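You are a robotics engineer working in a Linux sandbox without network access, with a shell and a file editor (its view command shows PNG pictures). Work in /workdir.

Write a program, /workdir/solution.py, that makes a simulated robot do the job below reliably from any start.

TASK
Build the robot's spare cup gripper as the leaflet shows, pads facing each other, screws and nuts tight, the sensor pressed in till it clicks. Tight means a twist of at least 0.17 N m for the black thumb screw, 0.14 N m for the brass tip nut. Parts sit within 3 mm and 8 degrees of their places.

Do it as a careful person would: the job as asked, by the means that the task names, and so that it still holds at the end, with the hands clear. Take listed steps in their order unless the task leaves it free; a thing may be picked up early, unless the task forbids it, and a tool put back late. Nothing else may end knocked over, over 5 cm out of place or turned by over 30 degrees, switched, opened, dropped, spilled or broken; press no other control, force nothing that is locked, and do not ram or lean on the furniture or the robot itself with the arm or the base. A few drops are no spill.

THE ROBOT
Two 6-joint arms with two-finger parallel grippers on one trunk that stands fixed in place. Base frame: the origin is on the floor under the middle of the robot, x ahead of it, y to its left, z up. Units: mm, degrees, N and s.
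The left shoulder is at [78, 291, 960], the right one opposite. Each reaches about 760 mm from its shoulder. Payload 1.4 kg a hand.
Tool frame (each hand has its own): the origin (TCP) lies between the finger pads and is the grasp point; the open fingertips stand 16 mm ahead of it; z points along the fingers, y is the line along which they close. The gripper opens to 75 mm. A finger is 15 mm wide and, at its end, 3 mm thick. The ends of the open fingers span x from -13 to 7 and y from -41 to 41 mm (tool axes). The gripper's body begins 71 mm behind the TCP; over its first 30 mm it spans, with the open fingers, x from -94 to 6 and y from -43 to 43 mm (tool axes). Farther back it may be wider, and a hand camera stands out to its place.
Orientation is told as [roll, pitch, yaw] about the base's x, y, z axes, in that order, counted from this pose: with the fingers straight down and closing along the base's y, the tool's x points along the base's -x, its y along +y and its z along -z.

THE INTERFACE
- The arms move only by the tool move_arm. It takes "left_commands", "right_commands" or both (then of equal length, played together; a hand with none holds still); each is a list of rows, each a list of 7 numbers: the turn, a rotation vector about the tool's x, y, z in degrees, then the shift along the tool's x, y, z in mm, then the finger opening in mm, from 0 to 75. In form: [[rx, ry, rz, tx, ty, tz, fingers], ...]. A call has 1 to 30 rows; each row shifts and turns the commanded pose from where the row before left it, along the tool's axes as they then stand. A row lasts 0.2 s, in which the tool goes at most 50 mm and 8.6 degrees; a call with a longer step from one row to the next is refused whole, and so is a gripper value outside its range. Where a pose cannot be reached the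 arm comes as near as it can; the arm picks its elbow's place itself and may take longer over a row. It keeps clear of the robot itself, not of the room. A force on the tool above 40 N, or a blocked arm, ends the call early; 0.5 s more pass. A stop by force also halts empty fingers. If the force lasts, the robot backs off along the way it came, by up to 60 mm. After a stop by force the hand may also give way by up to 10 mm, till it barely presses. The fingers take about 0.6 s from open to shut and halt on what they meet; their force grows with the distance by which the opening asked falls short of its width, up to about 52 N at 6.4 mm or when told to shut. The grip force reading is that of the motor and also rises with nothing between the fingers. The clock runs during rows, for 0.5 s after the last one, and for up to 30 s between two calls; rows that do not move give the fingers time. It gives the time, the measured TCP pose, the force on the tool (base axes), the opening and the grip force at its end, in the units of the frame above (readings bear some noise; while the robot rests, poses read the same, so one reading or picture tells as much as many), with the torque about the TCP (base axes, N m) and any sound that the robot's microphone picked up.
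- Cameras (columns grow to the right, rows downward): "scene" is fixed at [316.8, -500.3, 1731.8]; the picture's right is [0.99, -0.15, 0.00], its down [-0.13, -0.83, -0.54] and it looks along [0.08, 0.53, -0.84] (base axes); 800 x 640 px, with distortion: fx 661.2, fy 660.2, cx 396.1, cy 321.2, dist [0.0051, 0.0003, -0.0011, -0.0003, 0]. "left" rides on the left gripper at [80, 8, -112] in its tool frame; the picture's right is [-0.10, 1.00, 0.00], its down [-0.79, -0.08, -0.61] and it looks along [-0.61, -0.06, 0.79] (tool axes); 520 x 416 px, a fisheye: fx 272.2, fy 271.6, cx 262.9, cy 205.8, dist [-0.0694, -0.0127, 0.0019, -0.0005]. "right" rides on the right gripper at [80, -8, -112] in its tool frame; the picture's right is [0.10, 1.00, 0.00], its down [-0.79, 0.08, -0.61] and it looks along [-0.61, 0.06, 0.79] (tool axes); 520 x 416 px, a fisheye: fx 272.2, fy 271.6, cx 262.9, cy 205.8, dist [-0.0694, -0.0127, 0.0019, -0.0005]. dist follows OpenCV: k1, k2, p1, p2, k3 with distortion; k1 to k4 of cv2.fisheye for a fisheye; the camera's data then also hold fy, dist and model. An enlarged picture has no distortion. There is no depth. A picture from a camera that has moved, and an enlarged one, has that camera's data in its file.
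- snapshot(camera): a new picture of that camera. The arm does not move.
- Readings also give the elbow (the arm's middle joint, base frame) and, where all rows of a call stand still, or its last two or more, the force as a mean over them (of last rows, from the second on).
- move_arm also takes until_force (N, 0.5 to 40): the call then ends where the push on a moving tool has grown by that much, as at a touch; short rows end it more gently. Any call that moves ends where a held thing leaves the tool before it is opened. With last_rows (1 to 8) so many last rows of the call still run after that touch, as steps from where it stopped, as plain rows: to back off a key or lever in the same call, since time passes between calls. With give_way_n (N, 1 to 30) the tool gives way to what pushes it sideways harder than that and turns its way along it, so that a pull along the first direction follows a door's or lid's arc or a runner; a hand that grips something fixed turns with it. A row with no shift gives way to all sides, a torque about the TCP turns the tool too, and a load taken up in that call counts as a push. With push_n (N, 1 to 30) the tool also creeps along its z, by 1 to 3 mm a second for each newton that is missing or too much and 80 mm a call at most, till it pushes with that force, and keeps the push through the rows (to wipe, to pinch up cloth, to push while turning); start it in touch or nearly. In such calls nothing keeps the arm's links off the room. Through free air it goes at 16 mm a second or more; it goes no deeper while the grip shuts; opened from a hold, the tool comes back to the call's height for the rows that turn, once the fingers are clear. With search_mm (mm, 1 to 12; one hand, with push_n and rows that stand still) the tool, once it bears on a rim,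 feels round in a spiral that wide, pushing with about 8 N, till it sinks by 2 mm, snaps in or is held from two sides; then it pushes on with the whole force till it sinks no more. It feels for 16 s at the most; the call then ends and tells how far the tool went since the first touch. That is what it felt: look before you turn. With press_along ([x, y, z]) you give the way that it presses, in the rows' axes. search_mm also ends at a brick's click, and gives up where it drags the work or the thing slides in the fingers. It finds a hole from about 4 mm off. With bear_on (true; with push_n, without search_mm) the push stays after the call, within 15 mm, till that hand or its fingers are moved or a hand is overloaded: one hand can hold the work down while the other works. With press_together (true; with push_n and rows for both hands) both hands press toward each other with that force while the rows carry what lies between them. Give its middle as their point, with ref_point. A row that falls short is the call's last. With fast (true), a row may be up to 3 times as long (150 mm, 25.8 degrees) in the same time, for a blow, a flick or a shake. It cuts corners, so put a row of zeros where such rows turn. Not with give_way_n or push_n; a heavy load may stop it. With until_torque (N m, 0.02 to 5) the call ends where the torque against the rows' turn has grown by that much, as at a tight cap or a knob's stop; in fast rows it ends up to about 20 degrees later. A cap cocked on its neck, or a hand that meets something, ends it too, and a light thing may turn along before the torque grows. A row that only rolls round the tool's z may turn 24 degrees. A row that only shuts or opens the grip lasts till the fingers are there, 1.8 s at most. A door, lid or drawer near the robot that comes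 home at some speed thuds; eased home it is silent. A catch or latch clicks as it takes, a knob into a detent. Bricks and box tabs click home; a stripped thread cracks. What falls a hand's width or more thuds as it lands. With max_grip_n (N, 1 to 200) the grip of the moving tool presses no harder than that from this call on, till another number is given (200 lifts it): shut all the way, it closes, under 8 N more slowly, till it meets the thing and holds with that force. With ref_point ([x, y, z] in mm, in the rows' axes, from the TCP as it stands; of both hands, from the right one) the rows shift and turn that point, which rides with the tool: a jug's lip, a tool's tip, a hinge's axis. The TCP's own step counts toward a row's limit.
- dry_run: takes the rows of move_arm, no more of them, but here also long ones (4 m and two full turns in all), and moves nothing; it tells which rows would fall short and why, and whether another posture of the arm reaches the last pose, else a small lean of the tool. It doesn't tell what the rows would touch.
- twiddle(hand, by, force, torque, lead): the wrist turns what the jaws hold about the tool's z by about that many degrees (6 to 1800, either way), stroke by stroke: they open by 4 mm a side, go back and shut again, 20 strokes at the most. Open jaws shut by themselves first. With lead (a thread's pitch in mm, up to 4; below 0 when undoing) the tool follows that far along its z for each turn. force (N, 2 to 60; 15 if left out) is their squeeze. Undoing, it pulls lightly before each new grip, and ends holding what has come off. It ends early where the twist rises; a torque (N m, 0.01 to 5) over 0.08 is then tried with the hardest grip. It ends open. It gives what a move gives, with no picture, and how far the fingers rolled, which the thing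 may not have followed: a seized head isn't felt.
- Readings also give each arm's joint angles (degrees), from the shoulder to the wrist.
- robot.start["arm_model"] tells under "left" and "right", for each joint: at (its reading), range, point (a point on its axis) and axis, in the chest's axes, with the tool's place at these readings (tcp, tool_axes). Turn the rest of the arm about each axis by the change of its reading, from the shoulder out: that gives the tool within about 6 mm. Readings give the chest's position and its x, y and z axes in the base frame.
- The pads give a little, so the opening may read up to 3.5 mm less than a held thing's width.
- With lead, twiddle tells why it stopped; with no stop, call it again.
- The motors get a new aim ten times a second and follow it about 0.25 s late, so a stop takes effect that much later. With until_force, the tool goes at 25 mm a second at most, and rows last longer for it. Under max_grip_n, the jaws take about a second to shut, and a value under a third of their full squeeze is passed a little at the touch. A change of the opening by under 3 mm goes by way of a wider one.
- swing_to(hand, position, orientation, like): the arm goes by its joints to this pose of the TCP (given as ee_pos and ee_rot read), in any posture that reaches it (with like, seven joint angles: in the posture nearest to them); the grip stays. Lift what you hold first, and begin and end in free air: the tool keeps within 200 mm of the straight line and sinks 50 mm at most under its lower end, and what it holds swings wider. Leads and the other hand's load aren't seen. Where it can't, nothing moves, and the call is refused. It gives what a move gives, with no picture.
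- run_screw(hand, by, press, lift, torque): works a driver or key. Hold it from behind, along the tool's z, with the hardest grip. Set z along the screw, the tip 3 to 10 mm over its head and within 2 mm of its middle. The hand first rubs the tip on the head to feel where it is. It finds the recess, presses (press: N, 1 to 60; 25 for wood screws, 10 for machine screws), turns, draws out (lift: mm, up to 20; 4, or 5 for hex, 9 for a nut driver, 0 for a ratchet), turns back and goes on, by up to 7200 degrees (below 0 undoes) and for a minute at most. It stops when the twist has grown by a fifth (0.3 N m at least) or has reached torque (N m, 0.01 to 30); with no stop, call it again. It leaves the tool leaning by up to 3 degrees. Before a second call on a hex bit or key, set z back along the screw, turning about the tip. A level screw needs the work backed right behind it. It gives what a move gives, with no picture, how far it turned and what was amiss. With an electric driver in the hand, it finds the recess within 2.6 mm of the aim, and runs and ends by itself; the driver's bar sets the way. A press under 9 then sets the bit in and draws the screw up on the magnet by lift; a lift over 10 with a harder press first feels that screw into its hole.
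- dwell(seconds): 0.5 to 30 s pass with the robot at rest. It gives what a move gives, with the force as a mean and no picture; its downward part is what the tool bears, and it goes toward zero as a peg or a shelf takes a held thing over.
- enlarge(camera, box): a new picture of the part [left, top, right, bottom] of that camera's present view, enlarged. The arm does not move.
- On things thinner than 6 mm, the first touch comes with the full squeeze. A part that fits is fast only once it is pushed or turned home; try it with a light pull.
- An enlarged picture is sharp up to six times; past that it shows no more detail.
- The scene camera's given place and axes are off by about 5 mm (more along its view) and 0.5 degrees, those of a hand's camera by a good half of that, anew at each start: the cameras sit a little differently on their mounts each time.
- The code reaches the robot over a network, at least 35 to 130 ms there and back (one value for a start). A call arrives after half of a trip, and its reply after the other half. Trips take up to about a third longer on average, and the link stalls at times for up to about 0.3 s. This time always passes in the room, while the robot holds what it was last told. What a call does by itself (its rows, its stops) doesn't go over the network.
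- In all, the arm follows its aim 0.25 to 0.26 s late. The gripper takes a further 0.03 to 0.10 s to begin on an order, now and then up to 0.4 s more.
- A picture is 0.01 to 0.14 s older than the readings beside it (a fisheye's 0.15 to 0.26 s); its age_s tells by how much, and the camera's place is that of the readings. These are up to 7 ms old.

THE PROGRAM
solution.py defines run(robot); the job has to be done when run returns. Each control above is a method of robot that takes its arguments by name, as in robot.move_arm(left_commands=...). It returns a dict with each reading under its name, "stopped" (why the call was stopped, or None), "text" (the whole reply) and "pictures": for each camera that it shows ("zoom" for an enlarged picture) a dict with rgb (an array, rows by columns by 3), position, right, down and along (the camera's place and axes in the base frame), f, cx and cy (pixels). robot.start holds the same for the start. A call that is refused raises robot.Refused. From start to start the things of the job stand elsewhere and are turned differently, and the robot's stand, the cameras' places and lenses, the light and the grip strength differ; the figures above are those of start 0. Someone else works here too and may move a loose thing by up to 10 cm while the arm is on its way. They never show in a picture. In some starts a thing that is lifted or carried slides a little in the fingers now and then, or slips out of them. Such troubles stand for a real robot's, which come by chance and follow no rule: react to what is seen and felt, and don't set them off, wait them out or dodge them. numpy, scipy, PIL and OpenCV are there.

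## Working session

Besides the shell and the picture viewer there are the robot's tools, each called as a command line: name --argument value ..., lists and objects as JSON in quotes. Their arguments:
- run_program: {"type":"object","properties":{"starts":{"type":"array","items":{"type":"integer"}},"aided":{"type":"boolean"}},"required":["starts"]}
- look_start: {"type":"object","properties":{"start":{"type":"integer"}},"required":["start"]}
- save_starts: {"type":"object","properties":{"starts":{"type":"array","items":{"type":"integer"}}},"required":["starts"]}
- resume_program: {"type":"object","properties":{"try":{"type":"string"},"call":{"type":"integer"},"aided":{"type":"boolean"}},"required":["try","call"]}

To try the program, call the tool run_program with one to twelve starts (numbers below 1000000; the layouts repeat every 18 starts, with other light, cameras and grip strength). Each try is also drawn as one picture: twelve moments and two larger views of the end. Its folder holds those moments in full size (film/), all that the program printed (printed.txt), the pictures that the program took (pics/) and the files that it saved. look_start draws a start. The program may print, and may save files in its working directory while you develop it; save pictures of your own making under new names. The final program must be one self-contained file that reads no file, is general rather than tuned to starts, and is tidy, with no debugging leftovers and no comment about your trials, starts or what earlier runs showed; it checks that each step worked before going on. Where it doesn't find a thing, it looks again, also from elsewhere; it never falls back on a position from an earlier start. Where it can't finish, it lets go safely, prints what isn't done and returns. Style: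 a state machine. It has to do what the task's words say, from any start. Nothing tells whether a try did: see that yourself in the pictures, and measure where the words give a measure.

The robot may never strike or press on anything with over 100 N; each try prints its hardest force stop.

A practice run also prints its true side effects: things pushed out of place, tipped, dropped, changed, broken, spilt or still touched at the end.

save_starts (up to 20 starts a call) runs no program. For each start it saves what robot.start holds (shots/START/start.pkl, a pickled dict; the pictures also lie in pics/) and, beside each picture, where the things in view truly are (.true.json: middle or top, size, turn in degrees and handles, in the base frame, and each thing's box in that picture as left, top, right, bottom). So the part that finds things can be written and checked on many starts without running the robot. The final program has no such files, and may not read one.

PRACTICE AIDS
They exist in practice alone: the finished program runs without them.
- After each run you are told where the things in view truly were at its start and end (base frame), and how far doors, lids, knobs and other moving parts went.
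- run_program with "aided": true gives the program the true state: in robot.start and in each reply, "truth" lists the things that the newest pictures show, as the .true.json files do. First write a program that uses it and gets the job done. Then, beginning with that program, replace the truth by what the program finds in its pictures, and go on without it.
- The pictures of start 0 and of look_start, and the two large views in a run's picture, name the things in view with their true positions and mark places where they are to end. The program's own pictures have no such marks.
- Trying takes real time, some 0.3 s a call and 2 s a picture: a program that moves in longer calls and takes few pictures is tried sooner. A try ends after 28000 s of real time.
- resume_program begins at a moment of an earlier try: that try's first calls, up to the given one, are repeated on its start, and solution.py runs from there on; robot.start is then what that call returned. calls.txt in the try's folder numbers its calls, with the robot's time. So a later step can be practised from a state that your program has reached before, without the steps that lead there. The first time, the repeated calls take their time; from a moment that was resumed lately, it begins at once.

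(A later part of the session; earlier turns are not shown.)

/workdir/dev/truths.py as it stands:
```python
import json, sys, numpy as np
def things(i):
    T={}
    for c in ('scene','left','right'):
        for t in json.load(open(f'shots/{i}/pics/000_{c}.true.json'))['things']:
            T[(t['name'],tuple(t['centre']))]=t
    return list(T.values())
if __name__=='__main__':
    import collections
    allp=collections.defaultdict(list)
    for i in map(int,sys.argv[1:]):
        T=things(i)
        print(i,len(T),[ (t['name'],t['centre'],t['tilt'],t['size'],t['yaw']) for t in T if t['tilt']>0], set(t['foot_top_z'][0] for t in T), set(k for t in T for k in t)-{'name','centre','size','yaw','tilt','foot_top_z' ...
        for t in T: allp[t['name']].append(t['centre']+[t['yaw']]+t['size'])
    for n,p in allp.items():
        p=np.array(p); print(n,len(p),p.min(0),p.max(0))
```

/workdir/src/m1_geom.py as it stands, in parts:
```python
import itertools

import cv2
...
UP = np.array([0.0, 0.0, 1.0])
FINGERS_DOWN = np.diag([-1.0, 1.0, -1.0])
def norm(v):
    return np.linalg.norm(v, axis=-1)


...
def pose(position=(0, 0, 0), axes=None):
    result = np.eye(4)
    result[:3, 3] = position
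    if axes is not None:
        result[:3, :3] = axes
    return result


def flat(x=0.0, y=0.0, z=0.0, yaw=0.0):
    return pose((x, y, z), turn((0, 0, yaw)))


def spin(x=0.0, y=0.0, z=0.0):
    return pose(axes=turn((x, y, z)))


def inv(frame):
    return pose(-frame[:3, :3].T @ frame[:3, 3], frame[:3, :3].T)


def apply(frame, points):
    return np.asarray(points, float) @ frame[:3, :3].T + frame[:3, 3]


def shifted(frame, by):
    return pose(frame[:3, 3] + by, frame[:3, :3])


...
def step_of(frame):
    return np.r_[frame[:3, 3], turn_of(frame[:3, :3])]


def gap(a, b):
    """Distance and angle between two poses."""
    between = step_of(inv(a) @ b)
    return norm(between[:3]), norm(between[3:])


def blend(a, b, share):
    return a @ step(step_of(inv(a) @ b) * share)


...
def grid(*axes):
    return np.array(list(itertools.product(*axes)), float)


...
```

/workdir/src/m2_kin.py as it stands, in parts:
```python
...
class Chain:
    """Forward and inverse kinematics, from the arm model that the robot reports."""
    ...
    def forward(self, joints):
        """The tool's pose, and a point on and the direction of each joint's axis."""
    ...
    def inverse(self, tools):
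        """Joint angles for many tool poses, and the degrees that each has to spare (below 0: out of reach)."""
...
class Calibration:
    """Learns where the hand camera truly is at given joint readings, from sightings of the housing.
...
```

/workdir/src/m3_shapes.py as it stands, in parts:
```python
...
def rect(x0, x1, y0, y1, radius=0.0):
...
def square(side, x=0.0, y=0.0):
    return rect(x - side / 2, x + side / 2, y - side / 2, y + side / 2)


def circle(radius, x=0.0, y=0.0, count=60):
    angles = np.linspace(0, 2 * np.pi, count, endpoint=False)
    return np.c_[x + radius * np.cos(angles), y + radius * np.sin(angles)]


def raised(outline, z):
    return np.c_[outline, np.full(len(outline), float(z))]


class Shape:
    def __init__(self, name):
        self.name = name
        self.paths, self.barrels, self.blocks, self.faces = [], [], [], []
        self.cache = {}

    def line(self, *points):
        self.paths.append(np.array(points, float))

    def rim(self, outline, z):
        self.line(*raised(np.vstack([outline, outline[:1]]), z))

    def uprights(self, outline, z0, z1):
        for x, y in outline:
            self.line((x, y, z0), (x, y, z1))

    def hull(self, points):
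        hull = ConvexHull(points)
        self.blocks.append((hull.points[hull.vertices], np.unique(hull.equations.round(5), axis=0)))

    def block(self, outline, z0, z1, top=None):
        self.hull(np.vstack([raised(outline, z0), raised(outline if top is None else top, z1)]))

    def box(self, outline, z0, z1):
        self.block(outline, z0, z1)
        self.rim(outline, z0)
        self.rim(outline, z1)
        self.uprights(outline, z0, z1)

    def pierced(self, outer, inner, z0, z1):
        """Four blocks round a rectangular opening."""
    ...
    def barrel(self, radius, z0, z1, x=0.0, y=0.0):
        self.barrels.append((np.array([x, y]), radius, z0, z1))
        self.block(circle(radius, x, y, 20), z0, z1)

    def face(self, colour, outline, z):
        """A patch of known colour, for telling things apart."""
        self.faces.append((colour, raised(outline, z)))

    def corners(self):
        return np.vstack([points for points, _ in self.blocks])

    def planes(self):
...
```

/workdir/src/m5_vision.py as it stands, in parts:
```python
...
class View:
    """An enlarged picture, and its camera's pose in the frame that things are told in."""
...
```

View /workdir/view/m.png

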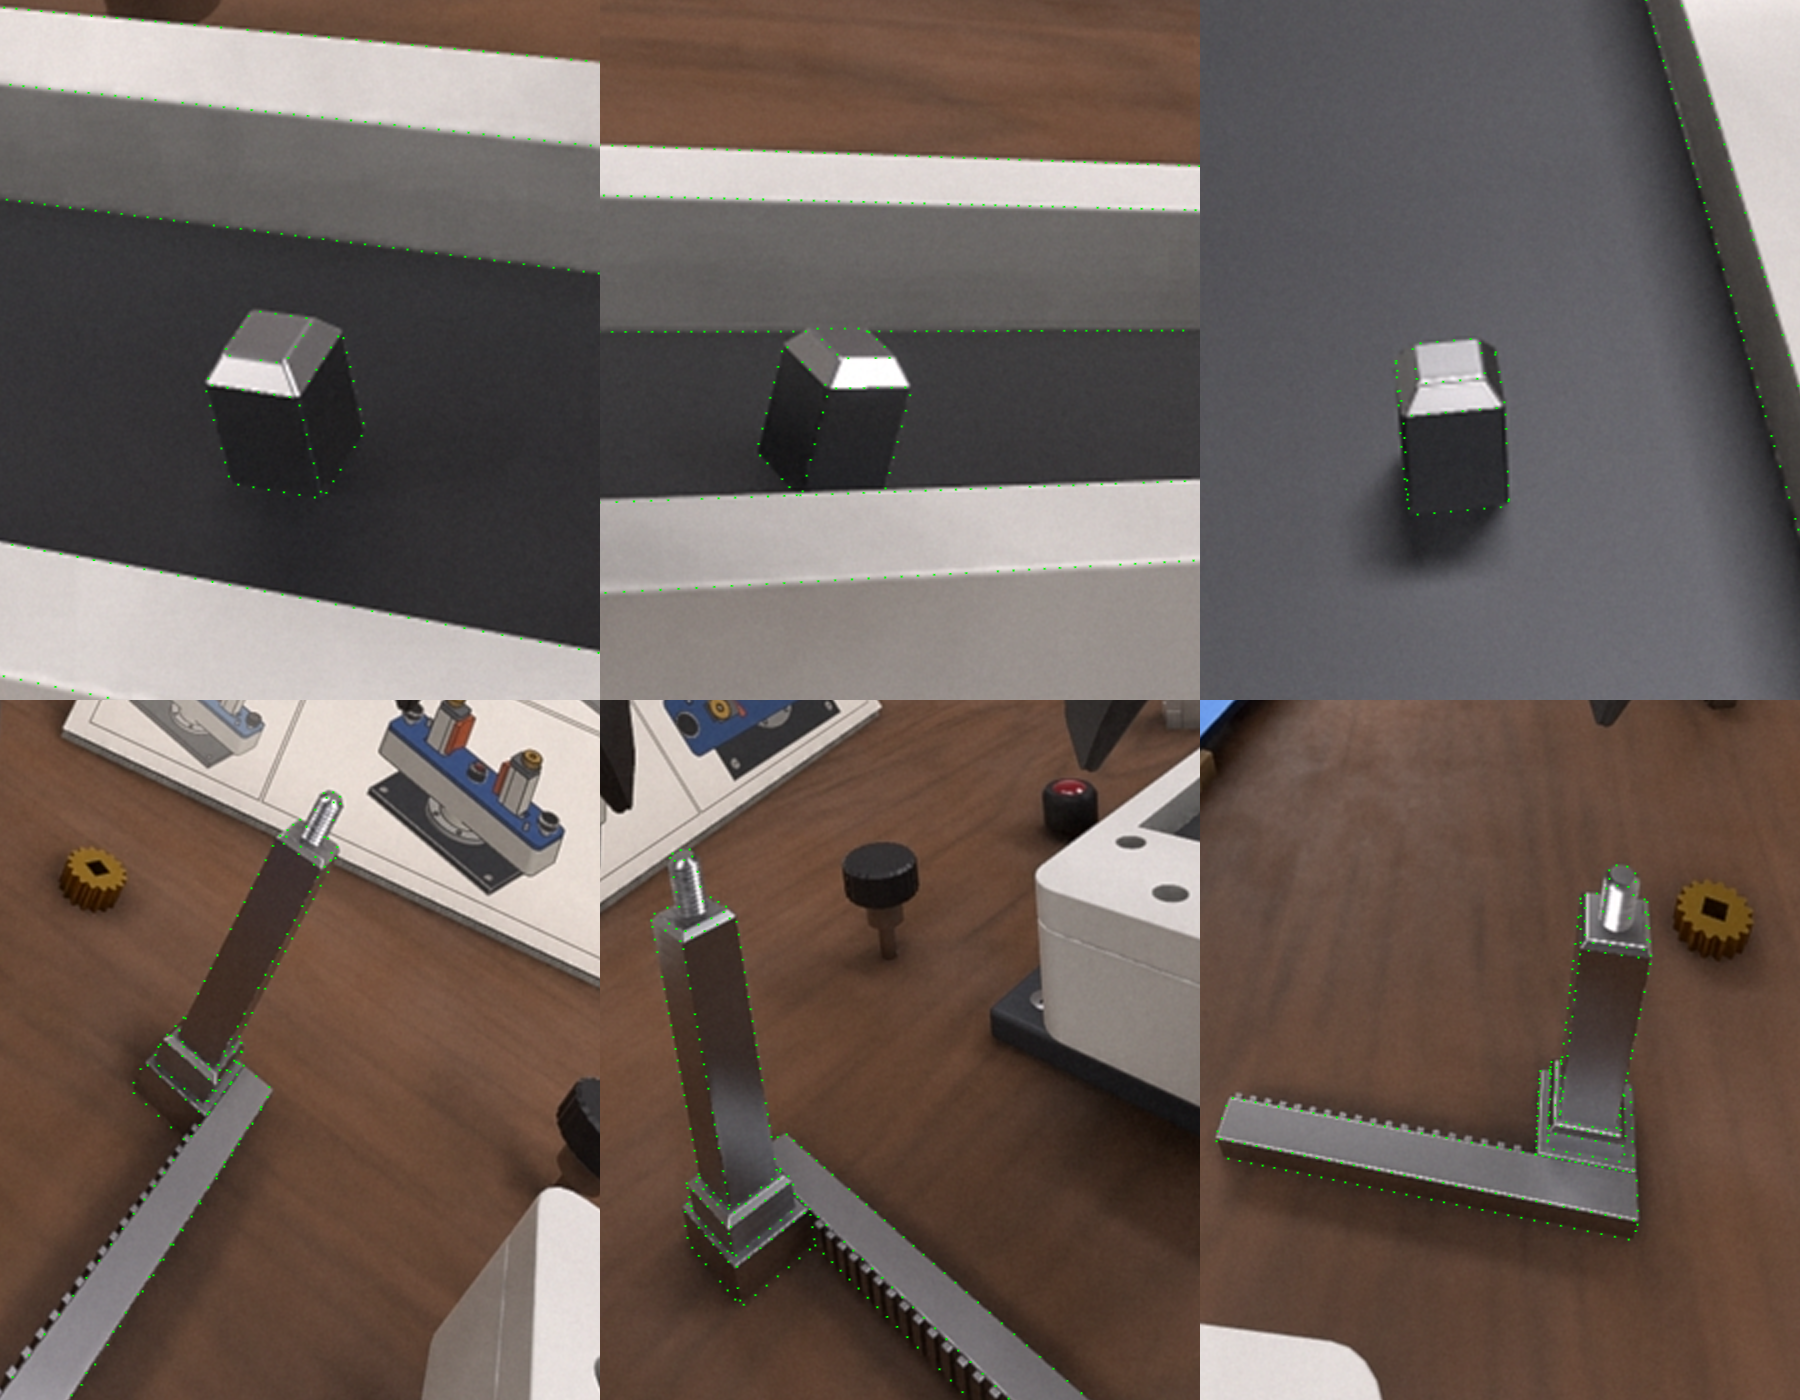

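```bash
cd /workdir
python - <<'E'
import sys; sys.path.insert(0,'dev')
from util import *
st=pickle.load(open('shots/0/start.pkl','rb'))
print(st.keys()); print({k:(v if k!='rgb' else 0) for k,v in st['pictures']['scene'].items()})
for h in ('left','right'):
    c=Chain(st['arm_model'][h],np.array(st['chest position'])); print(c.limits.tolist(),c.base,c.signs,c.wrist_in_tool,c.wrist_length,c.upper_length,c.fore_length,np.degrees(c.fore_rise))
for i in list(range(21))+[27,33,38,45,51]:
    s=pickle.load(open(f'shots/{i}/start.pkl','rb')); p=s['pictures']['scene']; print(i,np.round(p['position']),np.round(p['along'],2),round(p['f']),np.round(s['left_ee_pos']),np.round(s['right_ee_pos']))
for q in ([0,-20,120,70,90,0],[0,-30,125,70,90,0],[0,-10,110,75,90,0],[0,-45,135,60,90,0]):
    T,pts,_=c.forward(np.array(q,float)); print(q,T[:3,3]-c.base*[1,1,0],pts[2]-c.base*[1,1,0],pts[3]-c.base*[1,1,0],c.inverse(T)[1])
E
cat dev/d_cal2.py; sed -n 1,6p runs/007_start0/calls.txt | cut -c1-200
```

```text
dict_keys(['stopped', 'text', 'clock', 'left_ee_pos', 'left_ee_rot', 'left_force', 'left_wrist_torque', 'left_opening', 'left_gripper_force', 'left_joint angles', 'left_elbow', 'right_ee_pos', 'right_ee_rot', 'right_force', 'right_wrist_torque', 'right_opening', 'right_gripper_force', 'right_joint angles', 'right_elbow', 'chest position', 'chest axes', 'pictures', 'arm_model'])
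{'position': array([ 316.8, -500.3, 1731.8]), 'right': array([ 0.99, -0.15,  0.  ]), 'down': array([-0.13, -0.83, -0.54]), 'along': array([ 0.08,  0.53, -0.84]), 'f': 661.2, 'cx': 396.1, 'cy': 321.2, 'fy': 660.2, 'dist': array([ 0.01,  0.  , -0.  , -0.  ,  0.  ]), 'model': 'radial', 'age_s': 0.029, 'rgb': 0}
[[-148.0, 173.0], [-88.0, 118.0], [2.0, 175.0], [-88.0, 88.0], [2.0, 178.0], [-118.0, 118.0]] [ 60.2 299.8 959.9] [-1.  1.  1.] [ -44.01    0.01 -166.37] 73.93547532710636 263.9553750163085 252.3182910531854 13.765860530821005
[[-148.0, 173.0], [-88.0, 118.0], [2.0, 175.0], [-88.0, 88.0], [2.0, 178.0], [-118.0, 118.0]] [  60.2 -300.2  959.9] [ 1. -1. -1.] [ -44.02    0.   -166.32] 73.99212772790042 263.9794688986251 252.23657546041966 13.77456994806954
0 [ 317. -500. 1732.] [ 0.08  0.53 -0.84] 661 [ 299.  152. 1029.] [ 278. -430.  983.]
1 [  50.  804. 1400.] [ 0.36 -0.68 -0.63] 733 [ 325.  228. 1016.] [267. -65. 985.]
2 [ 127. -593. 1643.] [ 0.32  0.47 -0.82] 854 [274.  17. 985.] [ 210. -511.  984.]
3 [ 427.  711. 1670.] [ 0.08 -0.61 -0.79] 855 [ 289.  420. 1005.] [ 291. -163.  985.]
4 [  28. -428. 1713.] [ 0.39  0.54 -0.74] 855 [300. 258. 985.] [ 291. -411. 1006.]
5 [ -16.  271. 2138.] [ 0.32 -0.18 -0.93] 855 [310. 131. 985.] [ 297. -155.  985.]
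6 [ 101. -794. 1248.] [ 0.29  0.84 -0.47] 791 [310. 124. 986.] [ 315. -114.  986.]
7 [  179. -1068.  1705.] [ 0.2   0.71 -0.68] 855 [310. 125. 986.] [ 289. -167. 1006.]
8 [ 204. -914. 1602.] [ 0.15  0.79 -0.6 ] 855 [354. 227. 985.] [272. -15. 986.]
9 [ 394. 1167. 1726.] [ 0.09 -0.73 -0.67] 855 [298. 155. 985.] [ 260. -464.  985.]
10 [ -53. -898. 1553.] [ 0.47  0.54 -0.7 ] 855 [272. -28. 986.] [ 282. -312.  985.]
11 [ 238.  782. 1452.] [ 0.28 -0.72 -0.63] 670 [272.  37. 985.] [ 277. -187. 1022.]
12 [ 157.  843. 1472.] [ 0.27 -0.69 -0.67] 740 [ 258.   88. 1012.] [ 250. -470. 1004.]
13 [  100. -1019.  1633.] [ 0.21  0.73 -0.64] 855 [289. 167. 985.] [ 311. -123.  986.]
14 [ 593. -276. 1510.] [-0.28  0.63 -0.73] 763 [263. 371. 985.] [270.  38. 986.]
15 [ 119.  944. 1884.] [ 0.27 -0.56 -0.78] 855 [321. 234. 985.] [261. -81. 986.]
16 [ 384.  684. 1691.] [ 0.08 -0.62 -0.78] 855 [265. 450. 983.] [ 301. -144.  985.]
17 [ 425. -564. 1678.] [ 0.1   0.58 -0.81] 785 [294. 162. 985.] [ 282. -428.  983.]
18 [ 446. -687. 1565.] [ 0.03  0.7  -0.71] 695 [294. 161. 985.] [ 279. -431.  983.]
19 [ 273. -724. 1252.] [ 0.11  0.88 -0.47] 686 [304. 252. 985.] [268. -52. 985.]
20 [ 134. -319. 1800.] [ 0.27  0.26 -0.92] 768 [295. 402. 982.] [ 211. -511.  984.]
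27 [ 232.  901. 1386.] [ 0.28 -0.74 -0.61] 653 [316. 112. 986.] [ 295. -156. 1008.]
33 [ 119. -620. 1517.] [ 0.35  0.63 -0.69] 722 [ 327.  226. 1006.] [260. -81. 986.]
38 [  43. -768. 1364.] [ 0.44  0.69 -0.58] 855 [273.  24. 985.] [ 324. -301.  985.]
45 [ 202.  -93. 1900.] [ 0.3   0.16 -0.94] 741 [319. 103. 985.] [ 258. -460.  985.]
51 [ 196.  847. 1486.] [ 0.27 -0.65 -0.71] 774 [330. 220. 985.] [ 279. -430.  983.]
[0, -20, 120, 70, 90, 0] [179.82   0.03 980.25] [ -70.31    0.02 1207.94] [ 181.38    0.07 1224.54] [18.01]
[0, -30, 125, 70, 90, 0] [157.02   0.03 983.46] [-112.      0.02 1188.48] [ 137.28    0.07 1226.96] [18.01]
[0, -10, 110, 75, 90, 0] [202.98   0.03 993.23] [ -25.86    0.02 1219.86] [ 225.83    0.07 1236.46] [13.01]
[0, -45, 135, 60, 90, 0] [160.4    0.03 976.48] [-166.67    0.01 1146.52] [  78.31    0.07 1206.58] [2.68]
from util import *
st=pickle.load(open('shots/0/start.pkl','rb'))
for run in ('005_start0','005_start18'):
    D=pickle.load(open(f'dev/cal_{run}.pkl','rb'))
    H0=flat(*D[0][4][:2,3],810,yaw_of(D[0][4])); out={}
    for h in ('left','right'):
        c=Chain(st['arm_model'][h],np.array([0,0,960.]))
        E=[d for d in D if d[0]==h and d[5]>0.8]
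        cal=Calibration(c,inv(rpose(st,h))@campose(st['pictures'][h])); errs=[]; t=time.time()
        for d in E:
            q=np.array(d[1][h+'_joint angles'])[c.MOVING]
            cam=H0@inv(d[4])@d[3]; A=carry_step(inv(d[3])@d[4])
            errs.append(step_of(inv(inv(d[3])@d[4])@inv(cal.camera(q))@H0))
            cal.learn(q,cam,A@np.linalg.inv(d[6])@A.T*1.0)
        errs=np.array(errs)
        print(run,h,(time.time()-t)/len(E)); 
        for a,b in ((1,4),(4,8),(8,16),(16,30),(30,60)): print(a,b,np.median(abs(errs[a:b]),0)*1.48)
        print(cal.errors.reshape(-1,6).T); out[h]=cal
    pickle.dump((H0,out),open(f'dev/calobj_{run}.pkl','wb'))
1 3.6 s move_arm
2 6.0 s move_arm
3 7.9 s move_arm
4 9.0 s move_arm
5 10.6 s move_arm
6 12.4 s move_arm
```

```bash
cd /workdir && python - <<'E'
s=open('src/m3_shapes.py').read()
s=s.replace('''    def face(self, colour, outline, z):
        """A patch of known colour, for telling things apart."""
        self.faces.append((colour, raised(outline, z)))

    def corners(self):
        return np.vstack([points for points, _ in self.blocks])
''','''    def cone(self, r0, z0, r1, z1):
        self.block(circle(r0, count=20), z0, z1, circle(r1, count=20))
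        self.rim(circle(r1), z1)

    def add(self, other, place):
        """Take in the edges and blocks of another shape; place may mirror it."""
        for path in other.paths:
            self.line(*apply(place, path))
        for points, _ in other.blocks:
            self.hull(apply(place, points))

    def corners(self):
        if "corners" not in self.cache:
            self.cache["corners"] = np.vstack([points for points, _ in self.blocks])
        return self.cache["corners"]

    def ball(self):
        """The centre and radius of a ball that holds the shape."""
        if "ball" not in self.cache:
            centre = (self.corners().min(0) + self.corners().max(0)) / 2
            self.cache["ball"] = centre, norm(self.corners() - centre).max()
        return self.cache["ball"]

    def cloud(self):
        """Points along the edges of all blocks."""
        if "cloud" not in self.cache:
            strands = [self.corners()]
            for points, planes in self.blocks:
                touching = (np.abs(points @ planes[:, :3].T + planes[:, 3]) < 0.01).astype(int)
                for a, b in zip(*np.nonzero(np.triu(touching @ touching.T, 1) > 1)):
                    count = min(int(norm(points[a] - points[b]) / 7), 20)
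                    strands.append(np.linspace(points[a], points[b], count + 2)[1:-1])
            points = np.vstack(strands)
            self.cache["cloud"] = points[np.unique((points / 2).round(), axis=0, return_index=True)[1]]
        return self.cache["cloud"]
''')
s=s.replace("self.paths, self.barrels, self.blocks, self.faces = [], [], [], []","self.paths, self.barrels, self.blocks = [], [], []")
s+='''

def clearance(shape, frame, other, other_frame, enough):
    """The room between two shapes, as far as it is less than enough."""
    between = inv(frame) @ other_frame
    (centre, radius), (other_centre, other_radius) = shape.ball(), other.ball()
    if norm(apply(between, other_centre) - centre) > radius + other_radius + enough:
        return enough
    room = enough
    for solid, probe, place in ((shape, other, between), (other, shape, inv(between))):
        centre, radius = probe.ball()
        if solid.distance(apply(place, centre)) > radius + enough:
            return enough
        points = apply(place, probe.cloud())
        near = ((points > solid.corners().min(0) - enough) & (points < solid.corners().max(0) + enough)).all(1)
        if near.any():
            room = min(room, float(solid.distance(points[near]).min()))
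    return room
'''
open('src/m3_shapes.py','w').write(s)
s=open('src/m1_geom.py').read()
s=s.replace("import itertools\n","import functools\nimport itertools\n")
s=s.replace('''def inv(frame):
    return pose(-frame[:3, :3].T @ frame[:3, 3], frame[:3, :3].T)
''','''def inv(frame):
    return np.linalg.inv(frame)
''')
open('src/m1_geom.py','w').write(s)
E
cat > src/m4_parts.py <<'E'
from m3_shapes import *


# ----------------------------------------------------------------------------
# The kit. A part's origin lies at its foot, on the axis that it goes in along; x points to the housing's middle.
# ----------------------------------------------------------------------------

TABLE = 740.0
HOUSING_HEIGHT = 70.0


def housing_shape():
    shape, outer, pocket = Shape("housing"), rect(-114, 114, -28, 28, 8), rect(-78, 78, -19.5, 19.5)
    for outline, z in ((outer, 0), (outer, -37), (pocket, 0), (pocket, -9.75)):
        shape.rim(outline, z)
    shape.pierced(outer, pocket, -9.75, 0)
    shape.block(outer, -37, -9.75)
    for side in (1, -1):
        shape.rim(circle(3.4, 102 * side), 0)
        shape.rim(circle(3.2, 86 * side, -17 * side), 0)
    shape.block(square(6), -9.75, -2.4)
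    shape.rim(square(6), -2.4)
    shape.rim(square(4), -0.9)
    shape.block(circle(28, count=12), -61, -37)
    shape.block(circle(40, count=16), -61, -53)
    shape.box(rect(-89.3, 89.3, -59.2, 59.2), -70, -61)
    for x, y in grid((-78, 78), (-48, 48)):
        shape.rim(circle(4.3, x, y), -59.5)
    return shape


def pinion_shape():
    shape, bore = Shape("pinion"), square(6.5)
    angles = np.radians(np.arange(16)[:, None] * 22.5 + [-8.9, -3, 3, 8.9]).ravel()
    teeth = np.c_[np.cos(angles), np.sin(angles)] * np.tile([8.62, 10.2, 10.2, 8.62], 16)[:, None]
    shape.rim(teeth, 9)
    shape.rim(bore, 9)
    shape.rim(bore, 0)
    shape.pierced(circle(8.6, count=16), bore, 0, 9)
    return shape


def rack_shape():
    shape = Shape("jaw rack")
    shape.box(rect(-11, 82, 9.9, 18.9), 0.3, 9.7)
    shape.box(rect(-10.9, 10.5, -9.3, 9.9), 0.3, 9.7)
    for side, z0, z1, z2 in ((16, 9.7, 16.8, 18.2), (11.9, 18.2, 79.5, 81)):
        shape.box(square(side), z0, z1)
        shape.block(square(side), z1, z2, square(side - 2))
        shape.rim(square(side - 2), z2)
    shape.barrel(2.6, 81, 91)
    shape.cone(2.6, 91, 1.7, 93)
    return shape


def dowel_shape():
    shape = Shape("dowel")
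    shape.barrel(3, 2, 24)
    shape.cone(3, 24, 2, 26)
    shape.cone(3, 2, 2, 0)
    return shape


def cover_shape():
    shape, outer = Shape("cover"), rect(-114, 114, -28, 28, 8)
    shape.rim(outer, 0.2)
    shape.rim(outer, 6)
    shape.rim(circle(5), 6)
    for side in (1, -1):
        window = side * rect(42, 74, -8.4, 8.4)
        shape.rim(window, 6)
        shape.rim(window, 0.2)
        shape.rim(circle(3.4, 102 * side), 6)
        shape.rim(circle(3.25, 86 * side, -17 * side), 6)
        shape.pierced(side * np.maximum(outer, (0, -28)), window, 0, 6)
    return shape


def screw_shape():
    shape = Shape("thumb screw")
    for radius, z0, z1 in ((2.65, 0.6, 14), (5.95, 14, 25), (11.8, 25, 35)):
        shape.barrel(radius, z0, z1)
        shape.rim(circle(radius), z0)
    shape.cone(11.8, 35, 10.75, 36)
    return shape


def sensor_shape():
    shape = Shape("sensor")
    for radius, z0, z1 in ((4.6, 0, 5), (11, 5, 16.8)):
        shape.barrel(radius, z0, z1)
        shape.rim(circle(radius), z0)
    shape.cone(11, 16.8, 9.55, 19)
    shape.rim(circle(6.55), 19)
    return shape


def finger_shape():
    shape, outer, bore = Shape("finger"), rect(-9.9, 17, -11.85, 11.85), square(12.7)
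    half = np.array([(-9.9, 11.85), (17, 11.85), (17, 4.55), (14.5, 4.55), (14.5, 8), (9.95, 8)])
    shape.rim(np.vstack([half, half[::-1] * (1, -1)]), 56)
    shape.rim(bore, 56)
    shape.rim(bore, 0)
    shape.rim(outer, 0)
    shape.uprights(outer, 0, 56)
    shape.line((17, 4.55, 56), (17, 4.55, 11.2), (17, -4.55, 11.2), (17, -4.55, 56))
    shape.pierced(rect(-9.9, 9.95, -11.85, 11.85), bore, 0, 56)
    shape.block(rect(9, 17, -11.85, 11.85), 0, 11.2)
    for side in (1, -1):
        shape.block(rect(9, 17, 8 * side, 11.85 * side), 0, 56)
        shape.block(rect(14.5, 17, 4.55 * side, 11.85 * side), 0, 56)
    return shape


def pad_shape():
    shape, face = Shape("pad"), np.array([(0, 15.9), (7.35, 15.9), (3.9, 0), (7.35, -15.9), (0, -15.9)])
    shape.rim(face, 0)
    shape.rim(face, 45)
    shape.uprights(face, 0, 45)
    for side in (1, -1):
        shape.block(np.vstack([face[:3], [(0, -0.2), (3.9, -0.2)]]) * (1, side), 0, 45)
    shape.box(rect(-7.35, -3.8, -7.57, 7.57), 0.8, 44.2)
    shape.box(rect(-4, 0.1, -4.05, 4.05), 0.8, 44.2)
    return shape


def plate_shape():
    shape, outer, bore = Shape("tip plate"), rect(-10, 20, -12, 12, 3), square(13)
    for outline, z in itertools.product((outer, bore), (0, 9)):
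        shape.rim(outline, z)
    for x, y in grid((-7, 17), (-9, 9)):
        shape.barrels.append((np.array([x, y]), 3, 0, 9))
    shape.pierced(outer, bore, 0, 9)
    return shape


def nut_shape():
    shape = Shape("tip nut")
    for radius, z0, z1 in ((8.2, 0, 4.1), (10.8, 4.1, 12.8)):
        shape.barrel(radius, z0, z1)
        shape.rim(circle(radius), z0)
    shape.cone(10.8, 12.8, 10.1, 13.7)
    shape.rim(circle(3.95), 13.7)
    shape.rim(circle(3.95), 0)
    return shape


@functools.lru_cache(None)
def jaws_shape(opening):
    """The robot's own fingers, in the tool's frame."""
    jaw, tip = Shape("jaw"), [(5.7, 0, 15.8), (5.7, 2.85, 15.8), (-5.35, 2.85, 16), (-5.35, 0, 16)]
    waist = [(6, 0, 3.1), (6, 7.75, -12.35), (-24.4, 7.75, -12.35), (-16.9, 0, 3.1)]
    root = [(6, 3.2, -50), (6, 23.4, -50), (-52, 23.4, -50), (-57.5, 2.95, -42)]
    jaw.line(root[3], waist[3], tip[3], tip[0], tip[1], waist[1], root[1])
    jaw.hull(tip + waist)
    jaw.hull(waist + root)
    jaw.hull(root + list(grid((6, -80), (3, 25), (-58,))))
    jaw.hull(grid((6, -94), (2, 26), (-57, -72)))
    shape = Shape("jaws")
    shape.add(jaw, flat(y=opening / 2))
    shape.add(jaw, np.diag([1.0, -1, 1, 1]) @ flat(y=opening / 2))
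    shape.hull(grid((7, -94), (-48, 48), (-64, -100)))
    return shape


@functools.lru_cache(None)
def wrist_shape():
    """What rides behind the fingers: the motors, and the camera on its stalk."""
    shape = Shape("wrist")
    shape.block(circle(31, -44, count=8), -140, -100)
    shape.block(circle(48, -44, count=8), -205, -135)
    shape.block(rect(-20, 85, -14, 14), -134, -116)
    shape.hull([(x, y, z) for x, z in ((90, -102), (68, -119), (85, -142), (108, -124)) for y in (-23, 23)])
    return shape


class Kind:
    """One sort of part.

    turns: how many turns about its axis look alike (0: it is round). flips: it looks alike upside down.
    grips: for each, the point that the pads close on, their heading (None: any), the width, and how far
    behind the fingertips that point may lie.
    """

    def __init__(self, shape, height, weight_centre, grips, turns=1, flips=False):
        self.name, self.shape, self.height, self.grips = shape.name, shape, height, grips
        self.weight_centre = np.array(weight_centre, float)
        self.round = turns == 0
        self.turns, self.flips = turns, flips
        self.alike = [flat(yaw=360 * k / max(turns, 1)) for k in range(max(turns, 1))]
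        if flips:
            self.alike += [turned @ flat(z=height) @ spin(x=180) for turned in self.alike]


HOUSING = housing_shape()
PINION = Kind(pinion_shape(), 9, (0, 0, 4.5), [((0, 0, 5.5), None, 19, (3.5, 2))], turns=4, flips=True)
RACK = Kind(rack_shape(), 93, (12.5, 5, 23.5), [((0, 0, z), heading, 12, (9,)) for z in (68, 45) for heading in (0, 90)])
DOWEL = Kind(dowel_shape(), 26, (0, 0, 13), [((0, 0, z), None, 6, (6, 3, 0, -2)) for z in (21, 5)], turns=0, flips=True)
COVER = Kind(cover_shape(), 6, (0, 0, 3), [((x, 0, 3.5), 0, 56, (3, 1.5, 0)) for x in (0, -15, 15, -30, 30)], turns=2)
SCREW = Kind(screw_shape(), 36, (0, 0, 25), [((0, 0, 30.5), None, 24, (7, 3))], turns=0)
SENSOR = Kind(sensor_shape(), 19.5, (0, 0, 11.5), [((0, 0, 12), None, 22, (6, 4))], turns=0)
FINGER = Kind(finger_shape(), 56, (3, 0, 27), [((3.5, 0, z), heading, width, (9, 5)) for z in (44, 28, 12)
                                               for heading, width in ((0, 24), (90, 27))])
PAD = Kind(pad_shape(), 45, (0.5, 0, 22.5), [((3.7, 0, z), 0, 32, (9, 4, 0)) for z in (34, 11)], flips=True)
PLATE = Kind(plate_shape(), 9, (6.5, 0, 4.5), [((5, 0, 4.5), heading, width, (2.5, 1))
                                               for heading, width in ((0, 24), (90, 30))], flips=True)
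NUT = Kind(nut_shape(), 13.7, (0, 0, 7.5), [((0, 0, 9), None, 22, (6, 4, 2))], turns=0)
KINDS = [PINION, RACK, DOWEL, COVER, SCREW, SENSOR, FINGER, PAD, PLATE, NUT]
E
cat > src/m6_arm.py <<'E'
from m2_kin import *
from m4_parts import *
from m5_vision import *


# ----------------------------------------------------------------------------
# One arm. Tool poses are true ones unless they are called commands.
# ----------------------------------------------------------------------------

class Setback(Exception):
    """Something did not go as planned; the state machine tries again."""


def camera_of(picture):
    axes = np.transpose([picture["right"], picture["down"], picture["along"]])
    return pose(picture["position"], Rotation.from_matrix(axes).as_matrix())


def box_round(lens, local, smallest):
    """The part of a camera's whole picture that shows these points of the camera's frame."""
    slopes = local[:, :2] / np.maximum(local[:, 2:], 5.0)
    if lens["model"] == "fisheye":
        radius = np.maximum(norm(slopes), 1e-6)
        angle = np.minimum(np.arctan(radius), 1.05)
        slopes = slopes * (angle * np.polyval(np.r_[lens["dist"][::-1], 1], angle ** 2) / radius)[:, None]
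    size = np.array(np.shape(lens["rgb"])[1::-1])
    pixels = np.clip(slopes * lens["f"] + (lens["cx"], lens["cy"]), 0, size)
    half = np.minimum(np.maximum(np.ptp(pixels, axis=0), smallest), size) / 2
    centre = np.clip((pixels.min(0) + pixels.max(0)) / 2, half, size - half)
    return [int(round(value)) for value in np.r_[centre - half, centre + half]]


class Arm:
    WIDEST = 75.0
    FOLDED = np.array([0.0, -18, 116, 72, 90, 0])

    def __init__(self, cell, side):
        start = cell.robot.start
        self.cell, self.side = cell, side
        self.chain = Chain(start["arm_model"][side], np.array(start["chest position"]))
        self.lens = start["pictures"][side]
        self.read(start)
        self.aim = self.reading
        self.asked = self.WIDEST
        self.mount = inv(self.reading) @ camera_of(self.lens)
        self.calibration = Calibration(self.chain, self.mount)
        self.calibrated = False
        self.trim = np.eye(4)
        self.held, self.grasp = None, None

    def read(self, reply):
        side = self.side
        axes = Rotation.from_euler("xyz", reply[side + "_ee_rot"], degrees=True).as_matrix() @ FINGERS_DOWN
        self.reading = pose(reply[side + "_ee_pos"], axes)
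        self.joints = np.array(reply[side + "_joint angles"], float)[Chain.MOVING]
        finer = self.chain.inverse(self.reading)[0][0]
        if np.abs(finer - self.joints).max() < 1:
            self.joints = finer
        self.force = np.array(reply[side + "_force"], float)
        self.torque = np.array(reply[side + "_wrist_torque"], float)
        self.opening = float(reply[side + "_opening"])

    def tool_at(self, joints):
        return self.trim @ self.calibration.camera(joints) @ inv(self.mount)

    def tool(self):
        return self.tool_at(self.joints)

    def command_for(self, tool):
        command = tool
        for _ in range(3):
            joints = self.chain.inverse(command)[0][0]
            command = tool @ inv(self.tool_at(joints)) @ self.chain.forward(joints)[0]
        return command

    def joints_for(self, tool):
        """The joint angles that come nearest to this tool pose."""
        joints = self.chain.inverse(self.command_for(tool))[0][0]
        return np.clip(joints, self.chain.limits[:, 0] + 1, self.chain.limits[:, 1] - 1)

    def solids(self, tool, opening=None):
        solids = [(jaws_shape(round(self.opening if opening is None else opening)), tool), (wrist_shape(), tool)]
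        return solids + ([(self.held.kind.shape, tool @ self.grasp)] if self.held else [])

    def links(self, joints):
        """A rough shape of the arm from its foot to its wrist."""
        shape, points = Shape("arm"), self.chain.forward(joints)[1]
        points[0, 2] -= 40
        for ends in zip(points[:4], points[1:]):
            shape.hull(np.vstack([end + 36 * grid(*[(-1, 1)] * 3) for end in ends]))
        return shape

    def blockers(self):
        tool = self.tool()
        return [(jaws_shape(round(self.opening)), tool, 0.8), (wrist_shape(), tool, -3), (self.links(self.joints), np.eye(4), 0)]

    # Moving

    def play(self, commands, rest=1, **options):
        """Send one row for each command. Returns why the arm stopped early, or None."""
        rows = []
        for command in list(commands) + [None] * rest:
            change = np.zeros(6) if command is None else step_of(inv(self.aim) @ command)
            rows.append([*map(float, change[3:]), *map(float, change[:3]), float(self.asked)])
            self.aim = self.aim if command is None else command
        for first in range(0, len(rows), 30):
            reply = self.cell.call("move_arm", **{self.side + "_commands": rows[first:first + 30]}, **options)
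            if reply["stopped"] or "out of reach" in reply["text"] or "push_n" in options:
                self.aim = self.reading
                return reply["stopped"]
        return None

    def line_to(self, command, pace=20.0, start=None):
        start = self.aim if start is None else start
        distance, angle = gap(start, command)
        count = int(np.ceil(max(distance / pace, angle / 8, 1e-3)))
        return [blend(start, command, (k + 1) / count) for k in range(count)]

    def slide(self, tool, pace=20.0, **options):
        """Go straight to a tool pose."""
        return self.play(self.line_to(self.command_for(tool), pace), **options)

    def shift(self, by, pace=20.0, **options):
        return self.play(self.line_to(shifted(self.aim, by), pace), **options)

    def settle(self, tool, within=0.6, angle=0.8, tries=4):
        """Go straight to a tool pose, and work off what friction and sag leave of the way."""
        self.slide(tool)
        for _ in range(tries):
            distance, off = gap(self.tool(), tool)
            if distance < within and off < angle:
                break
            self.aim = blend(self.aim, self.reading, 0.7)
            self.slide(tool)

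    def set_jaws(self, opening, **options):
        self.asked = float(np.clip(opening, 0, self.WIDEST))
        self.play([], rest=2, **options)

    def route(self, goal, height, opening):
        """Joint angles on a way up to this height, across and down to the goal, and the room that it lacks."""
        ladders = []
        for joints in (self.joints, goal):
            tool = self.tool_at(joints)
            rises = np.arange(height - tool[2, 3], 0, -35.0)[::-1]
            ladders.append([joints] + [self.joints_for(shifted(tool, UP * rise)) for rise in rises])
        up, down = ladders
        count = int(np.ceil(np.abs((down[-1] - up[-1]) / (3, 4, 4, 8, 8, 12)).max() + 1e-3))
        way = up[:-1] + list(np.linspace(up[-1], down[-1], count + 1)) + down[-2::-1]
        tools = [self.tool_at(joints) for joints in way]
        rooms = np.array([self.cell.room(self.solids(tool, opening), 25, self.held) for tool in tools])
        spots = np.array([tool[:3, 3] for tool in tools])
        wanted = np.minimum(22, np.minimum(*(min(rooms[k], 8) - 2 + 0.5 * norm((spots - spots[k])[:, :2]) for k in (0, -1))))
        return way, max(0.0, (wanted - rooms).max())

    def swing(self, goal, opening=None):
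        """Go to these joint angles, over whatever stands in the way."""
        self.cell.make_way(self)
        self.asked = self.asked if opening is None else float(min(opening, self.WIDEST))
        widest = self.opening if self.held else max(self.opening, self.asked)
        lowest = min(self.tool()[2, 3], self.tool_at(goal)[2, 3])
        best = None
        for height in np.r_[lowest, np.arange(lowest + 25, TABLE + 330, 30)]:
            way, lack = self.route(goal, height, widest)
            if best is None or lack < best[1] - 1:
                best = way, lack
            if lack < 1:
                break
        commands = [self.aim]
        for joints in best[0][1:]:
            commands += self.line_to(self.chain.forward(joints)[0], 8.0, commands[-1])
        stopped = self.play(thinned(commands, 32 if self.held else 44), rest=2)
        if gap(self.aim, self.reading)[0] > 12:
            self.aim = self.reading
        if stopped:
            raise Setback("the %s arm was stopped on its way: %s" % (self.side, stopped))

    def travel(self, tool, opening=None, within=2.0):
        if gap(self.tool(), tool)[0] > 80:
            self.trim = np.eye(4)
        self.swing(self.joints_for(tool), opening)
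        if within and gap(self.tool(), tool)[0] > within:
            self.aim = blend(self.aim, self.reading, 0.7)
            self.settle(tool, within, within, 2)

    # Looking

    def view(self, points, margin=8.0):
        """An enlarged picture of these points and so much round them."""
        camera = self.tool() @ self.mount
        local = apply(inv(camera), points)
        local = np.vstack([local + corner for corner in grid((-margin, margin), (-margin, margin), (0,))])
        reply = self.cell.call("enlarge", camera=self.side, box=box_round(self.lens, local, 87))
        return View(reply["pictures"]["zoom"], camera, [(jaws_shape(round(self.opening)), inv(self.mount), 0.8)])


def thinned(commands, pace):
    """Rows as long as allowed along a finely stepped way, with a gentle start and end."""
    kept, last = [], commands[0]
    left = np.r_[np.cumsum([gap(a, b)[0] for a, b in zip(commands, commands[1:])][::-1])[::-1], 0]
    for k in range(1, len(commands) - 1):
        distance, angle = gap(last, commands[k + 1])
        if angle > 8.4 or distance > min(pace, 16 + 0.5 * min(left[k], left[0] - left[k])):
            last = commands[k]
            kept.append(last)
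    return kept + commands[-1:]
E
```

```text
(no output)
```

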